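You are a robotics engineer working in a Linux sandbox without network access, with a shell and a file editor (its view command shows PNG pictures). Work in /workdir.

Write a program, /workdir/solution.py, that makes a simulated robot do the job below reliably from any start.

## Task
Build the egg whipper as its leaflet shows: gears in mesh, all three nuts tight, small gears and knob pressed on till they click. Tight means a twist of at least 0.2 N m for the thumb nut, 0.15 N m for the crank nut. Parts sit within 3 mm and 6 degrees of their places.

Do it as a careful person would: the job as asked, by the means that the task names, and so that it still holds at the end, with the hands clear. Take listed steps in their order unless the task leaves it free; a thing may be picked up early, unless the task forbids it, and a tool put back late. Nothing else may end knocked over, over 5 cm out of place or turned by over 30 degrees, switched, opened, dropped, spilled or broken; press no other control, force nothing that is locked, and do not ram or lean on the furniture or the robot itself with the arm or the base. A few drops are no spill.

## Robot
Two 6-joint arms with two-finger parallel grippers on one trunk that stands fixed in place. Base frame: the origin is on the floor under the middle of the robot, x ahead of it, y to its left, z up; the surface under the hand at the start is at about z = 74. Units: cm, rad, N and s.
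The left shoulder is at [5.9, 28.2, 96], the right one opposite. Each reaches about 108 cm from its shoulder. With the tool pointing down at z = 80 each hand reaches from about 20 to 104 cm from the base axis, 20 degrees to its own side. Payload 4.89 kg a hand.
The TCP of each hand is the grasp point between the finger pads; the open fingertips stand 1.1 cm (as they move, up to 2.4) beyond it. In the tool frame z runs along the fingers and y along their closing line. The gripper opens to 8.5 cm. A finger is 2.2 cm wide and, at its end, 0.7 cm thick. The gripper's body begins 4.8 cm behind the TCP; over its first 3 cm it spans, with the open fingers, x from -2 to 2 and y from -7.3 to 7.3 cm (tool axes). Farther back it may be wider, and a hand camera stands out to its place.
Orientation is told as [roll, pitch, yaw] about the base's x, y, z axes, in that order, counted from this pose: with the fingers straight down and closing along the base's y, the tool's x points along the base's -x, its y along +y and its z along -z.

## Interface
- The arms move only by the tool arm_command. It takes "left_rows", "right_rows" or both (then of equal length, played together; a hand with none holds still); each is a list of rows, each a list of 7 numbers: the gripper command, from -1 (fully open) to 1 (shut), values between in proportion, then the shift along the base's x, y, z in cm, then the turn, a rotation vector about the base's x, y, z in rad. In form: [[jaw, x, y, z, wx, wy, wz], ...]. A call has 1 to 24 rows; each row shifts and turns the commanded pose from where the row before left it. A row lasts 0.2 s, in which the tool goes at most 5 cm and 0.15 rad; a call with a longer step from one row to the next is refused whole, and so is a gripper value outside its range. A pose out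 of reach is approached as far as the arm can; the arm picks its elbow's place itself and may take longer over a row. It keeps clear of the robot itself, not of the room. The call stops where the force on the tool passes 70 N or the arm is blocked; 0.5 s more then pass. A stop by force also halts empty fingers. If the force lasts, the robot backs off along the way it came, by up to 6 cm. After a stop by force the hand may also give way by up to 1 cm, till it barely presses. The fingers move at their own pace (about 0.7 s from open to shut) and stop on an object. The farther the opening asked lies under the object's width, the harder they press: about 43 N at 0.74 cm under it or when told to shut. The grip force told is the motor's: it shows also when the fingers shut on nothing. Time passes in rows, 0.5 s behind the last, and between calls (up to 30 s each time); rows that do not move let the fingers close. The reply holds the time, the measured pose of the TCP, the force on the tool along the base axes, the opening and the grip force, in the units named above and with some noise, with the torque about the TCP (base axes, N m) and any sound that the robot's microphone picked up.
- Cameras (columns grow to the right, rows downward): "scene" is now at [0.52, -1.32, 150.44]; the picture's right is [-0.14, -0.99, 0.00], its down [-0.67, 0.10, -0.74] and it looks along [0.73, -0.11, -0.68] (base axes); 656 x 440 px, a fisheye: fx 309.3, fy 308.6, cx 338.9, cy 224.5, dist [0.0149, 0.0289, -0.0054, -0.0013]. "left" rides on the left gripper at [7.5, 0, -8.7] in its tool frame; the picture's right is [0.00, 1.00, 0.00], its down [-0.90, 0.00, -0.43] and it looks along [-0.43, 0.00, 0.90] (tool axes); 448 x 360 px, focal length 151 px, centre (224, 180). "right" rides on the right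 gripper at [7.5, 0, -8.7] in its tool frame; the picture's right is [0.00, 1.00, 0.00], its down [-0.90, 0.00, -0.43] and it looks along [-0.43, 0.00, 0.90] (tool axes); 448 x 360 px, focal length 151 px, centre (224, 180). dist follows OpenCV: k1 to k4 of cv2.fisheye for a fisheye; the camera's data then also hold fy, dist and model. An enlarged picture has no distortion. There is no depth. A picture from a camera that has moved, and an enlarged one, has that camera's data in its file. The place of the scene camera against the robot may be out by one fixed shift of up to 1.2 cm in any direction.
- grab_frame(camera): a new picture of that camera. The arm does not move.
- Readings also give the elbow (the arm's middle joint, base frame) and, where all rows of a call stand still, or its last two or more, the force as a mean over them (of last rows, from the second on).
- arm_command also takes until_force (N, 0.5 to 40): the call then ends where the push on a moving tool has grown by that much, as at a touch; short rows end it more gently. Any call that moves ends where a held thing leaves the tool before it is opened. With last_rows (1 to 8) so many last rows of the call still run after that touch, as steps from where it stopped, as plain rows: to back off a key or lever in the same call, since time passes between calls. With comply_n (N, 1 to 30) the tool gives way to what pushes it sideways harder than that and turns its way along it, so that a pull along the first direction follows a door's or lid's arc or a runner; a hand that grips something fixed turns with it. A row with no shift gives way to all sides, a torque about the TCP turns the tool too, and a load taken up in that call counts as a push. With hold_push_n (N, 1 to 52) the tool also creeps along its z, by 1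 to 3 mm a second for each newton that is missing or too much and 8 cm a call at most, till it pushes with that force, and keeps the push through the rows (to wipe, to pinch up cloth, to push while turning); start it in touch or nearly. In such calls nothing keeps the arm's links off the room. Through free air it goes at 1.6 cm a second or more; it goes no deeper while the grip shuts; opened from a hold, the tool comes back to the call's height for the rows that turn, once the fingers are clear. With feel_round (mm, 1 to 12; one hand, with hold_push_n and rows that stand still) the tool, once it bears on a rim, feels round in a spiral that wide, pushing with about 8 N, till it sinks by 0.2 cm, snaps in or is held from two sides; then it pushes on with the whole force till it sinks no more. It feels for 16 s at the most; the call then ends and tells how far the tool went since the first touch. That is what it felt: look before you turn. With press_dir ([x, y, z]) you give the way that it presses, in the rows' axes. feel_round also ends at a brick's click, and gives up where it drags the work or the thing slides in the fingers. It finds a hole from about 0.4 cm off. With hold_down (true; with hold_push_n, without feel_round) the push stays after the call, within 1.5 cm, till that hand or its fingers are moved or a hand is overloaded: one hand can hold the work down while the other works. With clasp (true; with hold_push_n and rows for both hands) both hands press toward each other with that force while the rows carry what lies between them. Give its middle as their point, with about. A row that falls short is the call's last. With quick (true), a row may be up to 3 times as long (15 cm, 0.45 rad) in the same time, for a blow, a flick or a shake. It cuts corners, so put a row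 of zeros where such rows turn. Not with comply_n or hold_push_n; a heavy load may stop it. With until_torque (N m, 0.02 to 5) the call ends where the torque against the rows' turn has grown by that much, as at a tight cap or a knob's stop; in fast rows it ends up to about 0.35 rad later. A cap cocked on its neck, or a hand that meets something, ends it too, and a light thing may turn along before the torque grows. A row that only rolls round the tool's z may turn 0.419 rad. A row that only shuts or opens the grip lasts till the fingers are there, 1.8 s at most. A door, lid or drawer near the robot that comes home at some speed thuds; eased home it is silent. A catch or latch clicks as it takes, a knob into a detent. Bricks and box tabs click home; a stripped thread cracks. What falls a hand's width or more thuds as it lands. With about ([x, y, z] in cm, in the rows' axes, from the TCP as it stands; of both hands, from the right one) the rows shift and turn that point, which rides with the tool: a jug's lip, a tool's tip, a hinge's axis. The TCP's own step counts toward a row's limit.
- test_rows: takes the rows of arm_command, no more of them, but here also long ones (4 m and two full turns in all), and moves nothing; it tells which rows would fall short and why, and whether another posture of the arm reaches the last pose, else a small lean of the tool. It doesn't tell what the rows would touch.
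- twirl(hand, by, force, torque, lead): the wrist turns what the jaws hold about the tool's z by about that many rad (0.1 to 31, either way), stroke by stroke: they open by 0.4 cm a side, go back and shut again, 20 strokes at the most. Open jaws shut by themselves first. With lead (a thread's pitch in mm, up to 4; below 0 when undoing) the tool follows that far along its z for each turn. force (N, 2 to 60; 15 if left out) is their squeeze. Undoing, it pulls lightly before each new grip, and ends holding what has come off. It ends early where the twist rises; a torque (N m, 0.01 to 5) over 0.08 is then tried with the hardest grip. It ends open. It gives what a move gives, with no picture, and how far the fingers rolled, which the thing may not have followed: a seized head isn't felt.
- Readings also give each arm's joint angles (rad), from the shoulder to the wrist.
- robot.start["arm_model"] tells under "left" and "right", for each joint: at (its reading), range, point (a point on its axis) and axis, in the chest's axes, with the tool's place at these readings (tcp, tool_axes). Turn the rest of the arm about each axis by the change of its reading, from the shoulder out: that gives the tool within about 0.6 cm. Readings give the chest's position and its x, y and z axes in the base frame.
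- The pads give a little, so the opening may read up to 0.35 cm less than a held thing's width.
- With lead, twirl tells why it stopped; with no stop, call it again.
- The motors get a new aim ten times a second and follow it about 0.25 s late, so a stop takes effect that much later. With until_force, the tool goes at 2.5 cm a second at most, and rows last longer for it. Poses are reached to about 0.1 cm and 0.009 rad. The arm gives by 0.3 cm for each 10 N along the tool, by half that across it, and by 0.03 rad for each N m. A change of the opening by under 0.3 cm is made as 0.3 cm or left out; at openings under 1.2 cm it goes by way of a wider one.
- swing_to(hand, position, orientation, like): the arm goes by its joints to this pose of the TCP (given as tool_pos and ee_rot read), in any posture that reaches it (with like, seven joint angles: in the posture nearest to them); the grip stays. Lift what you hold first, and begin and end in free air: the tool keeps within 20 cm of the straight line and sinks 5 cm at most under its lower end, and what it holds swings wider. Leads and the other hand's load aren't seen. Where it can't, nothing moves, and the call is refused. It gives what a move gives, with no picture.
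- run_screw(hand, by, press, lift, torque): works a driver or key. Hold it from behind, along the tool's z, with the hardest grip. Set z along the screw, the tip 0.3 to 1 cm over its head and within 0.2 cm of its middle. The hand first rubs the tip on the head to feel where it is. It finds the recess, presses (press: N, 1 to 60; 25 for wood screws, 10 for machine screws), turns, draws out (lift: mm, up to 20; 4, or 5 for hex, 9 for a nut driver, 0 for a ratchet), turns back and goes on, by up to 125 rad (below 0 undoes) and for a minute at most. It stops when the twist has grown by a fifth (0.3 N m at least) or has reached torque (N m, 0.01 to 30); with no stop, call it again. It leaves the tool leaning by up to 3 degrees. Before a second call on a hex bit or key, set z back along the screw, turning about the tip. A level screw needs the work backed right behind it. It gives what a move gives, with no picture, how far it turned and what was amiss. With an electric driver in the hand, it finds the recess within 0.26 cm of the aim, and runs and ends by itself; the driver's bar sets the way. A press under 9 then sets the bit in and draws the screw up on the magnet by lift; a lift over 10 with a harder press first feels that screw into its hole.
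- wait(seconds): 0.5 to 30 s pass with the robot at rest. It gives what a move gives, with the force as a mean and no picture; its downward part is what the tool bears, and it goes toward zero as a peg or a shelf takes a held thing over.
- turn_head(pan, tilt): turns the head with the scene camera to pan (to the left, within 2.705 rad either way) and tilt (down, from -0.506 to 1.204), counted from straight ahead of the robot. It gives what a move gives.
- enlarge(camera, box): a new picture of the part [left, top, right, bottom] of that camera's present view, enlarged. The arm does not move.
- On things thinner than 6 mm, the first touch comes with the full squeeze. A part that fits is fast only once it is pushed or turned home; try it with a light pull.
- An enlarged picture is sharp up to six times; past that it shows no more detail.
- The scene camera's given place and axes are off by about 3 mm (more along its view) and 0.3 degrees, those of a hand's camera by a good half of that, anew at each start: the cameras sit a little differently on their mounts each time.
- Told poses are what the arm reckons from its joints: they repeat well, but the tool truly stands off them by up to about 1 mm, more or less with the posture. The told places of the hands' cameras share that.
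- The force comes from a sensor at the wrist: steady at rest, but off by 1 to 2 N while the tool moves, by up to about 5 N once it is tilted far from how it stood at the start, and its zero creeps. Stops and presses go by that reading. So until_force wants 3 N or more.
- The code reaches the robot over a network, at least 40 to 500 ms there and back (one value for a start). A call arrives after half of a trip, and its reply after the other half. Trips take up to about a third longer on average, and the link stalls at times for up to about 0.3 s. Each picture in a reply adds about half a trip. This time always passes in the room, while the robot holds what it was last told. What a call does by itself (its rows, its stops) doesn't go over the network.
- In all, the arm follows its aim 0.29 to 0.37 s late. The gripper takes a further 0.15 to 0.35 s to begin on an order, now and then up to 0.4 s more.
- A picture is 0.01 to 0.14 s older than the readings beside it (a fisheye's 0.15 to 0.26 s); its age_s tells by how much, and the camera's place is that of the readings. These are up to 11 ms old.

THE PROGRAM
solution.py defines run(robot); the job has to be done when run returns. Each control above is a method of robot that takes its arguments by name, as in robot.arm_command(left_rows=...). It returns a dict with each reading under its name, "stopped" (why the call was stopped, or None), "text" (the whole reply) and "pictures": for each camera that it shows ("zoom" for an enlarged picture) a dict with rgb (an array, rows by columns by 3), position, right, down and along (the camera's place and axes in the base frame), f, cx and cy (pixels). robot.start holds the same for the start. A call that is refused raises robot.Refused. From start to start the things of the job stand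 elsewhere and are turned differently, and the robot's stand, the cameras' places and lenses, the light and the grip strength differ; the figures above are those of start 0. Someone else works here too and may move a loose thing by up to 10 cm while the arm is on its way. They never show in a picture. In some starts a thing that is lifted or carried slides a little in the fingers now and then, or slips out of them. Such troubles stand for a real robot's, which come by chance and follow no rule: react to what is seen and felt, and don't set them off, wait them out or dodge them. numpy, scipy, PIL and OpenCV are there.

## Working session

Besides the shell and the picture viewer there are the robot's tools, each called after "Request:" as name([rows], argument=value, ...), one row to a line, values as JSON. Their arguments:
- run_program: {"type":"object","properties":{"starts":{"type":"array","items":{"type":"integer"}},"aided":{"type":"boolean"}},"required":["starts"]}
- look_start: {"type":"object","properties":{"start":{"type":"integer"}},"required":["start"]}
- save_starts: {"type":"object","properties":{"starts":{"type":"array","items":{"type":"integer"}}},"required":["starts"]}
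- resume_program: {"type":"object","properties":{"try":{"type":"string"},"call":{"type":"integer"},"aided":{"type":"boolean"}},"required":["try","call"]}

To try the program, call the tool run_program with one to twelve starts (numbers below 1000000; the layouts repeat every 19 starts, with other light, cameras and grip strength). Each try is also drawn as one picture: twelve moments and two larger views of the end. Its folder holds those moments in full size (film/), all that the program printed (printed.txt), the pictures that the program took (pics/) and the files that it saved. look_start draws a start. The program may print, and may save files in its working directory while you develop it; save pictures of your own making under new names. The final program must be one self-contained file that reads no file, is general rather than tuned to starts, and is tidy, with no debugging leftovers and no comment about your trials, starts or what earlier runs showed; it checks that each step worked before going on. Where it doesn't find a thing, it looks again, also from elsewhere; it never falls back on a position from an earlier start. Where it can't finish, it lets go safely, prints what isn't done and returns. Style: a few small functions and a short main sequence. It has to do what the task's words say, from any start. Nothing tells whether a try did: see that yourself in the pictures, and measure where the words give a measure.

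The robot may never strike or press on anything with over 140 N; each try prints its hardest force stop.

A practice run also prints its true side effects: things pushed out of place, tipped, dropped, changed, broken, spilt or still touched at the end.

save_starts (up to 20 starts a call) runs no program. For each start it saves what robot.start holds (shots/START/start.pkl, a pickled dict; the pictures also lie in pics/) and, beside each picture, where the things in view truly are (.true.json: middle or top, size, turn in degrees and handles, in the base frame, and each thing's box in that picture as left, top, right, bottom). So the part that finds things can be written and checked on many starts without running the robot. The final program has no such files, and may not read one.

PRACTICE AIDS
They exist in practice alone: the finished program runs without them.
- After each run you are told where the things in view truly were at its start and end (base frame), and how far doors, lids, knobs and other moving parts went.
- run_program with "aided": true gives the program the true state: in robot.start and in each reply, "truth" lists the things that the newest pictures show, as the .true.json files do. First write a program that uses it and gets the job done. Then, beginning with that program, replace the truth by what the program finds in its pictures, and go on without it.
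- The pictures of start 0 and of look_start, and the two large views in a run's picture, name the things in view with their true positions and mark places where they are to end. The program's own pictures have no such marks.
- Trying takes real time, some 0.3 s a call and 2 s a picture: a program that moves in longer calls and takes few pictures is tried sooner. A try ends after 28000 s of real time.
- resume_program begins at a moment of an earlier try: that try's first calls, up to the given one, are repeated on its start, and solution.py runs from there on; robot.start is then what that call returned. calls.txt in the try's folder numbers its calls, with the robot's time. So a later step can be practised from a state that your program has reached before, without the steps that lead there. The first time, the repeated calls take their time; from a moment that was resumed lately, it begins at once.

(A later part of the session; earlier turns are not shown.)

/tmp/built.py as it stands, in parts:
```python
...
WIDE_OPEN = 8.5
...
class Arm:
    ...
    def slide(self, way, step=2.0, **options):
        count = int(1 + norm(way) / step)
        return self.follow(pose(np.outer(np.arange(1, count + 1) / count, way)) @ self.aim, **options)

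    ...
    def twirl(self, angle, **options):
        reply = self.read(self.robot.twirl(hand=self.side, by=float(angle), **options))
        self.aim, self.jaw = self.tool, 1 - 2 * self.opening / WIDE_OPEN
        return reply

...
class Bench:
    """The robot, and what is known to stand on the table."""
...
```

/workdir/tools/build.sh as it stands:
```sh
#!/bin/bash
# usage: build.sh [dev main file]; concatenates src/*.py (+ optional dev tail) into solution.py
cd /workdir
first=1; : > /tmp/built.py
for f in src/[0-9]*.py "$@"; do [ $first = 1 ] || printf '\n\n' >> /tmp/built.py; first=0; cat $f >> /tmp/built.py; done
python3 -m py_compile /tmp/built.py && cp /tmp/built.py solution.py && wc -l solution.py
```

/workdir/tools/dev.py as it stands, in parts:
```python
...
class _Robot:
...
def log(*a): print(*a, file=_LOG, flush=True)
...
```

```bash
cd /workdir && grep SEE runs/029_start80/log.txt | sed -E 's/SEE //; s/None//; s/\[[0-9.-]+, [0-9.-]+, ([0-9.]+)\]/\1/g; s/\.0 t/ t/g' | cut -c1-170; grep -E "^#(359|36[0-9]|37[0-2]) " runs/028_start80/full.txt; grep -E "^ +#(359|36[0-9]|370) " runs/028_start80/log.txt | cut -c1-200
```

```text
start beate 81.5 y44 t0; beate 81.5 y-170 t0; large 88.3 y126 t0; crank 91.6 y-145 t13; small 85.4 y28 t0; small 85.4 y-76 t0;
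screw0 3.002 beate 81.5 y72 t0; beate 81.5 y169 t0; large 88.3 y106 t0; crank 91.5 y-165 t13; small 85.4 y55 t0; small 85.4 y-97 t0;
screw1 3.002 beate 81.5 y75 t0; beate 81.5 y167 t0; large 88.3 y104 t0; crank 91.5 y-166 t14; small 85.4 y58 t0; small 85.4 y-99 t0;
screw2 3.002 beate 81.5 y86 t0; beate 81.5 y154 t0; large 88.3 y97 t0; crank 91.5 y-173 t14; small 85.4 y69 t0; small 85.4 y-112 t0;
screw3 14.992 beate 81.5 y164 t0; beate 81.5 y78 t0; large 88.3 y50 t0; crank 91.6 y140 t10; small 85.4 y147 t0; small 85.4 y171 t0;
screw4 14.992 beate 81.5 y-63 t0; beate 81.5 y-56 t0; large 88.3 y-30 t0; crank 91.9 y59 t1; small 85.4 y-80 t0; small 85.4 y38 t0;
screw5 2.094 beate 81.5 y-4 t0; beate 81.5 y-116 t0; large 88.3 y-64 t0; crank 92.0 y25 t0; small 85.4 y-21 t0; small 85.4 y-23 t0;
screw6 0.0 beate 81.5 y-4 t0; beate 81.5 y-116 t0; large 88.3 y-64 t0; crank 92.0 y25 t0; small 85.4 y-21 t0; small 85.4 y-23 t0;
screw7 0.0 beate 81.5 y-4 t0; beate 81.5 y-116 t0; large 88.3 y-64 t0; crank 92.0 y25 t0; small 85.4 y-21 t0; small 85.4 y-23 t0;
screw8 0.0 beate 81.5 y-4 t0; beate 81.5 y-116 t0; large 88.3 y-64 t0; crank 92.0 y25 t0; small 85.4 y-21 t0; small 85.4 y-23 t0;
screw9 0.0 beate 81.5 y-4 t0; beate 81.5 y-116 t0; large 88.3 y-64 t0; crank 92.0 y25 t0; small 85.4 y-21 t0; small 85.4 y-23 t0;
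screw10 0.0 beate 81.5 y-4 t0; beate 81.5 y-116 t0; large 88.3 y-64 t0; crank 92.0 y25 t0; small 85.4 y-21 t0; small 85.4 y-23 t0;
screw11 0.0 beate 81.5 y-4 t0; beate 81.5 y-116 t0; large 88.3 y-64 t0; crank 92.0 y25 t0; small 85.4 y-21 t0; small 85.4 y-23 t0;
turn0 0 the jaws are shut, and hold nothing beate 81.5 y-4 t0; beate 81.5 y-116 t0; large 88.3 y-64 t0; crank 92.0 y25 t0; small 85.4 y-21 t0; small 85.4 y-23 t0;
turn1 0 the jaws are shut, and hold nothing beate 81.5 y-4 t0; beate 81.5 y-116 t0; large 88.3 y-64 t0; crank 92.0 y25 t0; small 85.4 y-21 t0; small 85.4 y-23 t0;
turn2 0 the jaws are shut, and hold nothing beate 81.5 y-4 t0; beate 81.5 y-116 t0; large 88.3 y-64 t0; crank 92.0 y25 t0; small 85.4 y-21 t0; small 85.4 y-23 t0;
turn3 0 the jaws are shut, and hold nothing beate 81.5 y-4 t0; beate 81.5 y-116 t0; large 88.3 y-64 t0; crank 92.0 y25 t0; small 85.4 y-21 t0; small 85.4 y-23 t0;
turn4 0 the jaws are shut, and hold nothing beate 81.5 y-4 t0; beate 81.5 y-116 t0; large 88.3 y-64 t0; crank 92.0 y25 t0; small 85.4 y-21 t0; small 85.4 y-23 t0;
turn5 0 the jaws are shut, and hold nothing beate 81.5 y-4 t0; beate 81.5 y-116 t0; large 88.3 y-64 t0; crank 92.0 y25 t0; small 85.4 y-21 t0; small 85.4 y-23 t0;
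turn6 0 the jaws are shut, and hold nothing beate 81.5 y-4 t0; beate 81.5 y-116 t0; large 88.3 y-64 t0; crank 92.0 y25 t0; small 85.4 y-21 t0; small 85.4 y-23 t0;
turn7 0 the jaws are shut, and hold nothing beate 81.5 y-4 t0; beate 81.5 y-116 t0; large 88.3 y-64 t0; crank 92.0 y25 t0; small 85.4 y-21 t0; small 85.4 y-23 t0;
turn8 0 the jaws are shut, and hold nothing beate 81.5 y-4 t0; beate 81.5 y-116 t0; large 88.3 y-64 t0; crank 92.0 y25 t0; small 85.4 y-21 t0; small 85.4 y-23 t0;
turn9 0 the jaws are shut, and hold nothing beate 81.5 y-4 t0; beate 81.5 y-116 t0; large 88.3 y-64 t0; crank 92.0 y25 t0; small 85.4 y-21 t0; small 85.4 y-23 t0;
turn10 0 the jaws are shut, and hold nothing beate 81.5 y-4 t0; beate 81.5 y-116 t0; large 88.3 y-64 t0; crank 92.0 y25 t0; small 85.4 y-21 t0; small 85.4 y-23 t0;
turn11 0 the jaws are shut, and hold nothing beate 81.5 y-4 t0; beate 81.5 y-116 t0; large 88.3 y-64 t0; crank 92.0 y25 t0; small 85.4 y-21 t0; small 85.4 y-23 t0;
turn12 0 the jaws are shut, and hold nothing beate 81.5 y-4 t0; beate 81.5 y-116 t0; large 88.3 y-64 t0; crank 92.0 y25 t0; small 85.4 y-21 t0; small 85.4 y-23 t0;
turn13 0 the jaws are shut, and hold nothing beate 81.5 y-4 t0; beate 81.5 y-116 t0; large 88.3 y-64 t0; crank 92.0 y25 t0; small 85.4 y-21 t0; small 85.4 y-23 t0;
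back0 0 the jaws are shut, and hold nothing beate 81.5 y-4 t0; beate 81.5 y-116 t0; large 88.3 y-64 t0; crank 92.0 y25 t0; small 85.4 y-21 t0; small 85.4 y-23 t0;
back1 0 the jaws are shut, and hold nothing beate 81.5 y-4 t0; beate 81.5 y-116 t0; large 88.3 y-64 t0; crank 92.0 y25 t0; small 85.4 y-21 t0; small 85.4 y-23 t0;
back2 0 the jaws are shut, and hold nothing beate 81.5 y-4 t0; beate 81.5 y-116 t0; large 88.3 y-64 t0; crank 92.0 y25 t0; small 85.4 y-21 t0; small 85.4 y-23 t0;
back3 0 the jaws are shut, and hold nothing beate 81.5 y-4 t0; beate 81.5 y-116 t0; large 88.3 y-64 t0; crank 92.0 y25 t0; small 85.4 y-21 t0; small 85.4 y-23 t0;
#359 twirl time: 891.1
#360 arm_command time: 892.1
#361 arm_command time: 893.2
#362 twirl time: 955.6
#363 arm_command time: 956.6
#364 arm_command time: 957.5
#365 twirl time: 1026.9
#366 arm_command time: 1027.9
#367 arm_command time: 1028.8
#368 arm_command time: 1031.0
#369 arm_command time: 1034.9
#370 twirl time: 1055.1
#371 arm_command time: 1056.7
#372 arm_command time: 1057.8
  #359 r1111 twirl {'hand': 'left', 'by': 31.0, 'torque': 0.21, 'lead': 1.25} z=94.83 F=[-0.2 -0.3 -1.1] M=[ 0.04 -0.02  0.01] open=3.76  [('fingers rolled', 19.024), ('strokes', 7)]
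  #362 r1214 twirl {'hand': 'left', 'by': 31.0, 'torque': 0.21, 'lead': 1.25} z=94.51 F=[-0.4  0.  -0.4] M=[-0.02 -0.05  0.01] open=3.76  [('fingers rolled', 15.708), ('strokes', 6)]
  #365 r1329 twirl {'hand': 'left', 'by': 31.0, 'torque': 0.21, 'lead': 1.25} z=94.52 F=[0.7 0.4 0. ] M=[-0.07  0.11  0.  ] open=3.67 the twist at the wrist rose to the torque asked for [('fingers rol
  #370 r1367 twirl {'hand': 'left', 'by': 5.203891246819987} z=94.56 F=[-0.3  0.4 -0.6] M=[-0.06 -0.04  0.02] open=3.76  [('fingers rolled', 5.201), ('strokes', 3)]
```

```bash
cd /workdir && grep twirl runs/029_start80/log.txt | head -9 | sed -E "s/\{.*\}//" | cut -c1-330
```

```text
  #2 r808 twirl  z=95.03 F=[ 0.1  0.2 -0.2] M=[-0.04  0.04  0.01] open=3.76  [('fingers rolled', 3.002), ('strokes', 2)]
  #4 r852 twirl  z=95.05 F=[ 0.4 -0.1 -0.4] M=[0.02 0.07 0.01] open=3.76  [('fingers rolled', 3.002), ('strokes', 3)]
  #6 r891 twirl  z=95.05 F=[ 0.3  0.9 -0.3] M=[-0.12  0.03  0.01] open=3.72  [('fingers rolled', 3.002), ('strokes', 3)]
  #8 r994 twirl  z=94.90 F=[ 0.  -0.1  0. ] M=[0.   0.01 0.01] open=3.72  [('fingers rolled', 14.992), ('strokes', 6)]
  #10 r1103 twirl  z=95.01 F=[-0.2  0.6 -0.2] M=[-0.09 -0.01  0.01] open=3.64  [('fingers rolled', 14.992), ('strokes', 6)]
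  #12 r1142 twirl  z=95.67 F=[-0.2  0.3 -0.8] M=[-0.07 -0.06  0.  ] open=0.00 the grip shut on nothing [('fingers rolled', 2.094), ('strokes', 2)]
  #14 r1149 twirl  z=95.67 F=[-0.1  0.7 -0.8] M=[-0.11 -0.02  0.  ] open=0.00 the jaws are shut, and hold nothing [('fingers rolled', 0.0), ('strokes', 0)]
  #16 r1155 twirl  z=95.67 F=[-0.2  0.4 -0.6] M=[-0.05 -0.03  0.01] open=0.00 the jaws are shut, and hold nothing [('fingers rolled', 0.0), ('strokes', 0)]
  #18 r1162 twirl  z=95.67 F=[-0.4  0.1 -0.6] M=[-0.02 -0.05  0.  ] open=0.00 the jaws are shut, and hold nothing [('fingers rolled', 0.0), ('strokes', 0)]
```

```bash
cd /workdir && cat > tools/jam.py <<'E'
def _see(b, tag):
    T = b.robot.grab_frame(camera='scene').get('truth') or []
    log('SEE', tag, *['%s %s y%s t%s;' % (t['name'][:5], t['centre'], t['yaw'], t.get('tilt')) for t in T if t['name'] in ('small gear', 'crank arm')])
    return max([t['centre'][2] for t in T if t['name'] == 'small gear'] + [0])
def run(robot):
    b = Bench(_Robot(robot)); arm, other = b.arms; arm.jaw = 1 - 2 * arm.opening / WIDE_OPEN; home = arm.aim[:3, 3].copy()
    _see(b, 'start')
    for k in range(16):
        r = arm.twirl(5.203891246819987); z = _see(b, 'turn%d %s %s' % (k, r.get('fingers rolled'), r['stopped'])); arm.slide(home - arm.aim[:3, 3])
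        if z > 85.5:
            for by in (-.15, -.3, .3, .6, -1.0, 1.5):
                r = arm.twirl(by); z = _see(b, '  cure %s %s %s' % (by, r.get('fingers rolled'), r['stopped'])); arm.slide(home - arm.aim[:3, 3])
                if z < 85.5: break
E
tools/build.sh tools/dev.py tools/jam.py
```

```text
1820 solution.py
```

Request:
resume_program(try="028_start80", call=369, aided=true)

```text
start 80: the program ran to its end; ended at 1466 s after 49 calls; force stops 0; side effects: none; picture: runs/030_start80/film.png
truly, at the start (base frame, cm): whipper base middle [51.7, 1.7, 81.2], turned 148.0 degrees; whipper bowl middle [55.6, -21.1, 77.8], turned -82.0 degrees; gear deck middle [50.2, 26.2, 76.6], turned -26.0 degrees; bridge plate middle [69.6, 23.8, 75.8], turned -93.0 degrees; beater middle [88.0, -27.4, 78.2], turned 46.0 degrees; beater middle [62.8, -35.6, 78.2], turned -136.0 degrees; large gear middle [76.7, -6.4, 78.5], turned 121.0 degrees; spacer sleeve middle [86.2, 33.8, 75.3], turned 54.0 degrees; spacer sleeve middle [79.2, 23.3, 75.3], turned 44.0 degrees; crank arm middle [74.7, 4.4, 75.2], turned 180.0 degrees; funnel middle [72.4, -33.6, 80.1], turned -93.0 degrees; yolk strainer middle [82.8, -38.5, 74.9], turned -166.0 degrees; small gear middle [38.7, -24.7, 74.8], turned 24.0 degrees; small gear middle [91.0, -41.3, 74.8], turned -74.0 degrees; thumb nut middle [80.6, 43.9, 74.8], turned 143.0 degrees; thumb nut middle [62.7, 42.2, 74.8], turned -177.0 degrees
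truly, at the end (base frame, cm): whipper base middle [51.7, 1.7, 81.2], turned 148.0 degrees; whipper bowl middle [51.4, 1.2, 79.4], turned -29.0 degrees; gear deck middle [51.4, 1.2, 84.5], turned 148.0 degrees; bridge plate middle [50.3, -0.5, 86.8], turned 148.0 degrees; large gear middle [52.6, -3.6, 88.3], turned 124.0 degrees; crank arm middle [50.3, -5.0, 92.0], turned -149.0 degrees; funnel middle [72.4, -33.6, 80.1], turned -93.0 degrees; yolk strainer middle [82.8, -38.5, 74.9], turned -166.0 degrees; small gear middle [54.3, 1.7, 85.4], turned -3.0 degrees; small gear middle [50.6, 3.9, 85.4], turned 21.0 degrees; thumb nut middle [44.4, 5.5, 88.0], turned 109.0 degrees; thumb nut middle [58.3, -3.2, 88.0], turned 154.0 degrees; crank nut middle [52.6, -3.6, 92.5], turned -43.0 degrees; crank knob middle [68.8, 43.0, 75.2], turned 47.0 degrees; slatted rest middle [61.5, 24.2, 74.7], turned -93.0 degrees; beater rack middle [72.7, -27.8, 77.6], turned -93.0 degrees
```

```bash
cd /workdir; ls runs | tail -20; grep SEE runs/030_start80/log.txt | head -40; cat tools/jam.py
```

```text
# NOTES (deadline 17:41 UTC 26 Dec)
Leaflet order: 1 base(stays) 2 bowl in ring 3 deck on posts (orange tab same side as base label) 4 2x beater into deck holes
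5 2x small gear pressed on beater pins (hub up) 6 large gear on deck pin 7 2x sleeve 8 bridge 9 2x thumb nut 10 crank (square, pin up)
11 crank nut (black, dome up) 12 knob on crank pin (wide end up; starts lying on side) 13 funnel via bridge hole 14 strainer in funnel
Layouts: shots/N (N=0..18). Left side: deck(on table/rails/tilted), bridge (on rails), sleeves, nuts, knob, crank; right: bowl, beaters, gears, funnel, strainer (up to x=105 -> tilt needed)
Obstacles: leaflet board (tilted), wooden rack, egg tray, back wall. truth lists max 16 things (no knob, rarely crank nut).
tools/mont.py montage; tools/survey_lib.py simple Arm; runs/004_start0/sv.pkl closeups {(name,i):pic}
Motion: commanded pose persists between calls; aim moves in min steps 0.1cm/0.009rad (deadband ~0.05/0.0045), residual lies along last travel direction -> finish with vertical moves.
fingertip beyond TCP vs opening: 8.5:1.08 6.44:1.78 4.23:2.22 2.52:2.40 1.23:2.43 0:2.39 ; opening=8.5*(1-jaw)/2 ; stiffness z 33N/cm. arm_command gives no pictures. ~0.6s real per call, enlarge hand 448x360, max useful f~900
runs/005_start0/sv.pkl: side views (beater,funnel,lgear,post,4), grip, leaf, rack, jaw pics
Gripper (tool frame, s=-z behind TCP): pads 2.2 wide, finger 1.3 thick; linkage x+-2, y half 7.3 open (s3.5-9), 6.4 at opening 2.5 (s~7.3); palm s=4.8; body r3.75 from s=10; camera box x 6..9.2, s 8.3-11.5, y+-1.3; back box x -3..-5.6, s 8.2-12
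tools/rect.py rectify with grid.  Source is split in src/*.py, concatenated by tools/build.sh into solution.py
## measured geometry (cm). W frame: x along posts, label/tab at -y
base: slab 10.5x7.2 (half) r3 top z1.2; ring ro6.02 ri~5.55 z~1.85; posts x=+-8.2 shoulder r.8 z9.2, post r.4 top z14.4 r.3 (thread from 13.2); label half 3x.6 y-7.8 z.66
deck: half 9.7x6.6 r3, thick~.5; post holes r.455; beater holes (+-2.1,-2) r1.54; funnel hole (3.5,3) r.85; pin (-3.55,3.41) h1.6 r.5 top r.32; tab half 3x.27 y-6.13 h2.0
bridge: half 9.7x2.87 r1.2 centre y1.865 thick .8 (on rails z1.4); post holes r.5; shaft hole r.925; funnel hole r.85
sleeve r.9 (top .85) hole .455 h2.7; nut r1.4(top1.35) hole .42 h1.5; cnut 12-gon r1.25 h1.6 top r.8 (cyl to 1.1)
sgear body r1.62 z1.0, hub r.87 z1.6, hole .42, 12 teeth tip 2.38; lgear body r3.03 z1.6, hub r1.1 z2.2, 20 teeth tip 3.78 (teeth at 0 deg = square face normal), shaft r.8 to z7 (top r.68), square half .45 to 7.9, thread r.3 to 9.07 (top r.22)
crank: square hole half .49 at origin, bar x -1..6.45 half w .98 thick 1, pin x5.55 r.4 top z2.45 r.27. leaflet crank direction ~195deg in W
knob: r1.15 z0..1.6, r1.3 at 2.4, 1.15 at 3.1, top 3.35; hole at z=0 end. beater: collar r1.78 z6.5-7.3, boss r1.48, pin r.39 top 8.5, whisk r1.25 (in rack +0.8)
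funnel rim r2.71/2.45 z5.5-6.6, stem r.7 to z4.2 (in rack +2.8); strainer rim r2.71/2.45 h1.8; bowl rim r6.25-6.32 z7.55
leaflet 42x30 board, top edge z~100.5, 14.5 behind foot; wall ~20 behind leaflet foot; rack top 20.3x5 z81.3 holes -5.85(r1.68),0(r1.68),+6.3(r1.02), feet 8.2x1.6 at +-9.15; eggs r2.2 top~81
027_start63
027_start64
027_start65
027_start66
027_start67
027_start68
028_start69
028_start70
028_start71
028_start72
028_start73
028_start74
028_start75
028_start76
028_start77
028_start78
028_start79
028_start80
029_start80
030_start80
SEE start crank [53.2, -6.1, 92.0] y-75.0 t0; small [54.2, 1.8, 85.4] y153.0 t0; small [50.6, 3.9, 85.4] y163.0 t0;
SEE turn0 5.201 None crank [55.1, -3.6, 92.0] y-2.0 t0; small [54.3, 1.8, 85.4] y-127.0 t0; small [50.6, 4.0, 85.4] y115.0 t0;
SEE turn1 5.201 None crank [53.7, -1.3, 92.0] y62.0 t0; small [54.3, 1.8, 85.4] y5.0 t0; small [50.6, 4.0, 85.4] y13.0 t0;
SEE turn2 5.201 None crank [51.0, -1.5, 92.0] y125.0 t0; small [54.3, 1.8, 85.4] y138.0 t0; small [50.6, 4.0, 85.4] y-120.0 t0;
SEE turn3 5.201 None crank [50.0, -4.0, 92.0] y-172.0 t0; small [54.3, 1.7, 85.4] y-114.0 t0; small [50.6, 3.9, 85.4] y132.0 t0;
SEE turn4 5.201 None crank [51.7, -6.1, 92.0] y-110.0 t0; small [54.3, 1.7, 85.4] y23.0 t0; small [50.6, 3.9, 85.4] y-5.0 t0;
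SEE turn5 5.201 None crank [54.3, -5.5, 92.0] y-48.0 t0; small [54.3, 1.7, 85.4] y157.0 t0; small [50.6, 3.9, 85.4] y-139.0 t0;
SEE turn6 5.201 None crank [55.0, -2.9, 92.0] y14.0 t0; small [54.3, 1.8, 85.4] y-96.0 t0; small [50.6, 3.9, 85.4] y114.0 t0;
SEE turn7 5.201 None crank [53.1, -1.1, 92.0] y77.0 t0; small [54.3, 1.7, 85.4] y41.0 t0; small [50.6, 3.9, 85.4] y-24.0 t0;
SEE turn8 5.201 None crank [50.5, -1.9, 92.0] y139.0 t0; small [54.3, 1.8, 85.4] y175.0 t0; small [50.6, 3.9, 85.4] y-157.0 t0;
SEE turn9 5.201 None crank [50.1, -4.5, 92.0] y-160.0 t0; small [54.3, 1.8, 85.4] y-73.0 t0; small [50.6, 3.9, 85.4] y91.0 t0;
SEE turn10 5.201 None crank [52.1, -6.2, 92.0] y-99.0 t0; small [54.3, 1.8, 85.4] y62.0 t0; small [50.6, 3.9, 85.4] y-44.0 t0;
SEE turn11 5.201 None crank [54.6, -5.1, 92.0] y-37.0 t0; small [54.3, 1.7, 85.4] y-161.0 t0; small [50.6, 3.9, 85.4] y179.0 t0;
SEE turn12 5.201 None crank [54.8, -2.5, 92.0] y25.0 t0; small [54.3, 1.8, 85.4] y-54.0 t0; small [50.6, 4.0, 85.4] y71.0 t0;
SEE turn13 5.201 None crank [52.6, -1.0, 92.0] y88.0 t0; small [54.3, 1.8, 85.4] y80.0 t2; small [50.6, 4.0, 85.4] y-61.0 t0;
SEE turn14 5.201 None crank [50.3, -2.4, 92.0] y151.0 t0; small [54.2, 1.7, 85.4] y-142.0 t0; small [50.6, 3.9, 85.4] y159.0 t0;
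SEE turn15 5.201 None crank [50.3, -5.0, 92.0] y-149.0 t0; small [54.3, 1.7, 85.4] y-3.0 t0; small [50.6, 3.9, 85.4] y21.0 t0;
def _see(b, tag):
    T = b.robot.grab_frame(camera='scene').get('truth') or []
    log('SEE', tag, *['%s %s y%s t%s;' % (t['name'][:5], t['centre'], t['yaw'], t.get('tilt')) for t in T if t['name'] in ('small gear', 'crank arm')])
    return max([t['centre'][2] for t in T if t['name'] == 'small gear'] + [0])
def run(robot):
    b = Bench(_Robot(robot)); arm, other = b.arms; arm.jaw = 1 - 2 * arm.opening / WIDE_OPEN; home = arm.aim[:3, 3].copy()
    _see(b, 'start')
    for k in range(16):
        r = arm.twirl(5.203891246819987); z = _see(b, 'turn%d %s %s' % (k, r.get('fingers rolled'), r['stopped'])); arm.slide(home - arm.aim[:3, 3])
        if z > 85.5:
            for by in (-.15, -.3, .3, .6, -1.0, 1.5):
                r = arm.twirl(by); z = _see(b, '  cure %s %s %s' % (by, r.get('fingers rolled'), r['stopped'])); arm.slide(home - arm.aim[:3, 3])
                if z < 85.5: break
```

```bash
cd /workdir; cat src/70_steps.py
```

```text
# ---------------------------------------------------------------- mounting a part

def remeasure(bench, view, part, spread, above=-1.0):
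    """Measure a mounted part anew; a plate takes the whole assembly along. Returns whether it showed well."""
    frame, support = refine([view], part.kind, part.pose, spread, bench.hiding(part), above=above)
    if support > 0.5:
        shift_part(bench, part, frame)
    return support > 0.5


def shift_part(bench, part, frame):
    change = frame @ inv(part.pose)
    for thing in bench.things:
        if thing is part or thing.mounted and part.kind in PLATES:
            thing.pose = change @ thing.pose


def measure_assembly(bench, arm):
    """Measure where the whipper stands, by its topmost plate; returns whether it was about where it had been."""
    plate = next(thing for kind in PLATES for thing in bench.all(kind, mounted=True))
    kind, spread = plate.kind, (0.5, 0.5, 0.03, 0.002, 0.002, 0.06)
    if remeasure(bench, arm.look(plate.middle, kind.span), plate, spread):
        return True
    view = arm.look(plate.middle, kind.span + 12)
    for _, frame in candidates(view, kind, square(plate.pose[:3, 3], 12), 1, [shift(z=plate.pose[2, 3] - TABLE)]):
        shift_part(bench, plate, shift(*frame[:2, 3], plate.pose[2, 3]) @ spin(yaw_of(frame)))
    return False


def sight(bench, arm, step, host):
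    """Measure the assembly and then the host, from above the place where the load is to go."""
    for _ in range(3):
        seat = best_seat(bench, arm, step.seats(host))
        bench.go_over(arm, shift(z=step.entry) @ seat @ inv(arm.hold), moved(host.pose, step.marks))
        if measure_assembly(bench, arm):
            break
    else:
        raise Trouble("the whipper is not where it was")
    if host.kind is CRANK:
        turn_to_fit(arm.look(host.pose[:3, 3], CRANK.radius + 0.5), host, CRANK.edges, 0.3)
    points = moved(host.pose, step.marks)
    view = arm.look(points.mean(0), norm(points - points.mean(0), axis=1).max() + 1.2)
    spread = (0.25, 0.25, 0.03, 0.002, 0.002, 0.03 if host.kind is CRANK else 0.002)
    if not remeasure(bench, view, host, spread, step.marks[:, 2].min() - 2.5) and host.kind not in PLATES:
        raise Trouble(f"the {host.kind.name} does not show well")
    if step.kind is CRANK:
        turn_to_fit(view, host, SQUARE_END, 0.04)


def turn_to_fit(view, thing, edges, blur):
    """Turn a thing about its own axis to where the edges fit the view best."""
    poses = thing.pose @ spin(np.arange(720) * pi / 360)
    thing.pose = poses[edge_score(view, edges, poses, blur).argmax()]


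def meshed(bench, arm, seat):
    """The seat, turned so that a gear in the hand meets the gaps of its neighbour."""
    mates = bench.all(SMALL_GEAR, mounted=True)
    if arm.load.kind not in (SMALL_GEAR, LARGE_GEAR) or not mates:
        return seat
    mate, tooth = min(mates, key=lambda gear: norm((gear.pose - seat)[:2, 3])), arm.load.kind.period
    remeasure(bench, arm.look(mate.middle, 3), mate, (0.1, 0.1, 0.03, 0.002, 0.002, 0.27))
    bearing = np.arctan2(*(seat - mate.pose)[1::-1, 3])
    wanted = bearing + pi + tooth * (0.5 - (yaw_of(mate.pose) - bearing) / mate.kind.period)
    return seat @ spin(wrap(wanted - yaw_of(seat), tooth))


def line_up(arm, goal):
    """Bring the load to the goal by what the camera sees of it, in the smallest steps that the arm can make."""
    for attempt in range(5):
        check_hold(arm)
        turn = turn_of(goal @ inv(arm.load.pose))
        turn = 0.009 * np.round(turn / 0.009) * (abs(turn) > 0.005 + 0.002 * attempt)
        target = nudged(arm.aim, np.r_[0, 0, 0, turn])
        way = (goal - target @ arm.hold)[:3, 3]
        way = 0.1 * np.round(way / 0.1) * (abs(way) > array([0.055, 0.055, 0.2]) + 0.005 * attempt)
        if not (way.any() or turn.any()):
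            return
        arm.move(pose(way) @ target, 1.0)


def lower_into(arm, seat, step):
    """Lower the load into its seat; where it catches, push gently, then feel round. Returns whether it got there."""
    def height():
        return (arm.tool @ arm.hold - seat)[2, 3] - proud

    if arm.overreach() > 0.3:
        raise Trouble(f"the {step.kind.name} has ridden up in the fingers")
    proud = max(step.proud, arm.short())
    feel_down(arm, height(), 0.6, 6.0)
    for rows, feeling in ((14, {}), (2, {"feel_round": 3}), (2, {"feel_round": 3})):
        if height() > 0.3 and arm.holds():
            arm.follow([arm.aim] * rows, hold_push_n=8, press_dir=[0, 0, -1], **feeling)
    if not arm.holds():
        raise Trouble(f"the {step.kind.name} has left the fingers")
    if -0.5 < height() < 0.3:
        return True
    arm.lift(step.entry + 1 - proud - height(), 0.5)
    return False


def insert(bench, arm, step, host):
    """Put the load into its seat on the host, and keep hold of it."""
    for _ in range(3):
        sight(bench, arm, step, host)
        seat = meshed(bench, arm, best_seat(bench, arm, step.seats(host)))
        above = shift(z=step.entry + 1) @ seat
        check_hold(arm)
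        bench.travel(arm, above @ inv(arm.hold))
        line_up(arm, above)
        arm.sounds.clear()
        if lower_into(arm, seat, step):
            return
    raise Trouble(f"the {step.kind.name} does not go in")


def press(bench, arm, step):
    """Push the load on until it clicks."""
    for force in (30, 38):
        if "snap" not in arm.sounds:
            arm.lift(-1.8, 0.15, until_force=force)
    if "snap" not in arm.sounds:
        raise Trouble(f"the {arm.load.kind.name} does not click")


def screw(bench, arm, step, twist):
    """Run the nut in the fingers down its thread until it takes well over the twist; the hand follows it down."""
    seated, rolled = arm.aim[2, 3] + arm.overreach() - step.proud, 0.0
    for _ in range(6):
        reply = arm.twirl(31, torque=1.4 * twist, lead=THREAD_PITCH)
        rolled, why = rolled + reply.get("fingers rolled", 0), reply["stopped"] or ""
        arm.open_to(step.kind.grip.width + 1.2)
        arm.lift(seated + step.proud * max(1 - rolled / THREAD_ROLL, 0) - arm.aim[2, 3])
        if "rose to the torque" in why or any(float(held) > 1.15 * twist for held in re.findall(r"([\d.]+) N m", why)):
            return
    bench.faults.append(f"the {step.kind.name} is not tight")


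def tighten_thumb_nut(bench, arm, step):
    screw(bench, arm, step, 0.2)


def tighten_crank_nut(bench, arm, step):
    """The other hand stands in the crank's way while the nut is tightened; then the crank is turned as in the leaflet."""
    crank, other = bench.all(CRANK, mounted=True)[0], bench.other(arm)
    stop = pose((4.6, 0, 0.5), (0, pi / 3, 0)) @ spin(array(ACROSS)) @ DOWN @ shift(z=-fingertip(0))
    tools = (crank.pose @ ANY_TURN[2:-1, None] @ stop).reshape(-1, 4, 4)
    costs = awkwardness(bench, other, tools, 0) + awkwardness(bench, other, tools @ shift(z=-9), 0)
    costs += 0.1 * abs(tools[:, 1, 3] - 24 * tools[:, 1, 2] - other.shoulder[1])
    if not np.isfinite(costs.min()):
        raise Trouble("the other hand cannot reach the crank")
    tool, other.jaw = tools[costs.argmin()], 1.0
    bench.travel(other, tool @ shift(z=-9))
    other.move(tool, 1.5)
    screw(bench, arm, step, 0.15)
    with suppress(Trouble):
        other.move(tool @ shift(z=-9), 1.5)
        bench.park(other)
        wanted = yaw_of(bench.all(BASE, mounted=True)[0].pose) + CRANK_BEARING
        arm.twirl((np.arctan2(*-tool[1::-1, 2]) + 0.35 - wanted - 0.1) % (2 * pi) + 0.1)
        crank.pose = crank.pose @ spin(wanted - yaw_of(crank.pose))


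def confirm(bench, arm, thing, step, host):
    """See that the part, let go of, sits where it should; in doubt, measure the assembly and look again from above.

    For a part that has clicked or been tightened, that is proof enough.
    """
    spread = (0.2, 0.2, 0.3, 0.03, 0.03 + step.droop / 4, 0.03 + step.droop / 4)
    for in_doubt in (False, True):
        if in_doubt:
            bench.go_over(arm, arm.aim, thing.outline, thing)
            measure_assembly(bench, arm)
        seat = step.seats(host)[0]
        seat = seat if thing.kind in PLATES else seat @ spin(yaw_of(thing.pose) - yaw_of(seat))
        view = arm.look(thing.middle, thing.kind.span + 1)
        frame, support = refine([view], thing.kind, seat @ pose(turn=(0, step.droop, 0)), spread, bench.hiding(thing), axes=seat)
        if support > 0.55 and norm((frame - seat)[:3, 3]) < 0.45:
            thing.pose, thing.mounted = seat, True
            shift_part(bench, thing, shift(*frame[:2, 3], seat[2, 3]) @ spin(yaw_of(frame)))
            return
    if not step.finish:
        raise Trouble(f"the {thing.kind.name} does not sit in its place")
    thing.pose, thing.mounted = seat, True


# ---------------------------------------------------------------- the leaflet's steps

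@dataclass
class Step:
    kind: Kind
    host: Kind                   # what it goes on
    place: tuple                 # where it ends, in the host's frame
    entry: float                 # how far above that place it first meets the host
    marks: np.ndarray            # the points of the host that it has to find its way over or into
    proud: float = 0.0           # how far above its place it comes to rest by itself
    finish: object = None        # what takes it the rest of the way
    which: int = 0               # which of the hosts
    droop: float = 0.0           # how far it sags about its y until it is screwed down

    def seats(self, host):
        turns = {DECK: ANY_TURN[:1], BRIDGE: ANY_TURN[:1], CRANK: ANY_TURN[::6]}.get(self.kind, ANY_TURN)
        return host.pose @ shift(*self.place) @ turns


def rim(radius, z, *places):
    return np.vstack([ring(radius, z, *at, count=8)[:, :3] for at in places or [(0, 0)]])


THREAD_PITCH = 1.25              # mm
THREAD_ROLL = 38.0               # about how far a nut turns from the end of its thread to its seat
CRANK_BEARING = 3.4              # on the base: over its foot, and away from the funnel
STEPS = [
    Step(BOWL, BASE, (0, 0, 1.6), 12.8, rim(6, 2.3)),
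    Step(DECK, BASE, (0, 0, 9.2), 5.2, rim(0.35, 14.4, *POSTS)),
    *(Step(BEATER, DECK, (*at, -5.95), 6.5, rim(1.54, 0.5, at)) for at in BEATER_HOLES),
    *(Step(SMALL_GEAR, BEATER, (0, 0, 7.3), 1.2, rim(1.3, 7.4), 0.1, press, which) for which in (0, 1)),
    Step(LARGE_GEAR, DECK, (*SHAFT, 0.5), 2.4, np.r_[rim(0.4, 2.1, SHAFT), rim(0.8, 0.5, FUNNEL_HOLE)]),
    *(Step(SLEEVE, BASE, (*at, 9.7), 4.7, rim(0.35, 14.4, at)) for at in POSTS),
    Step(BRIDGE, BASE, (0, 0, 12.4), 6.4, rim(0.35, 14.4, *POSTS)),
    *(Step(THUMB_NUT, BASE, (*at, 13.2), 1.2, rim(0.35, 14.4, at), 0.77, tighten_thumb_nut) for at in POSTS),
    Step(CRANK, LARGE_GEAR, (0, 0, 7.04), 2.05, rim(0.6, 8.0), droop=0.2),
    Step(CRANK_NUT, LARGE_GEAR, (0, 0, 8.04), 1.05, rim(0.3, 9.1), 0.6, tighten_crank_nut),
    Step(KNOB, CRANK, (*CRANK_PIN, 1.0), 1.45, rim(0.9, 2.45, CRANK_PIN), 0.1, press),
    Step(FUNNEL, BRIDGE, (*FUNNEL_HOLE, -3.5), 4.3, rim(0.85, 0.8, FUNNEL_HOLE)),
    Step(STRAINER, FUNNEL, (0, 0, 5.8), 0.9, rim(2.6, 6.7))]


def mount(bench, step):
    host = bench.all(step.host, mounted=True)[step.which]
    arm = fetch(bench, step.kind, step.seats(host), upright=bool(step.finish))
    insert(bench, arm, step, host)
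    if step.finish:
        step.finish(bench, arm, step)
    confirm(bench, arm, let_go(arm), step, host)
    bench.tried.clear()


def persist(bench, action, *details):
    """Do the action; after trouble, free the hands and try again. Returns whether it was done."""
    for attempt in range(6):
        try:
            if attempt:
                free_hands(bench)
            action(bench, *details)
            return True
        except (Trouble, bench.robot.Refused) as trouble:
            print(f"Trouble: {trouble}.")
    return False


def withdraw(bench):
    """Let go of whatever is still held, on the table or on what lies below it, and take both arms away."""
    with suppress(Trouble, bench.robot.Refused):
        free_hands(bench)
    for arm in sorted(bench.arms, key=lambda arm: not arm.load):
        with suppress(Trouble, bench.robot.Refused):
            if arm.load:
                feel_down(arm, arm.tool[2, 3] - TABLE)
                let_go(arm)
            bench.park(arm)


def run(robot):
    bench, to_do = Bench(robot), list(STEPS)
    if persist(bench, take_stock):
        while to_do and persist(bench, mount, to_do[0]):
            to_do.pop(0)
    withdraw(bench)
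    faults = bench.faults + [f"the {step.kind.name} is not mounted" for step in to_do]
    print(f"Not done: {', '.join(faults)}." if faults else "The egg whipper is built.")
```

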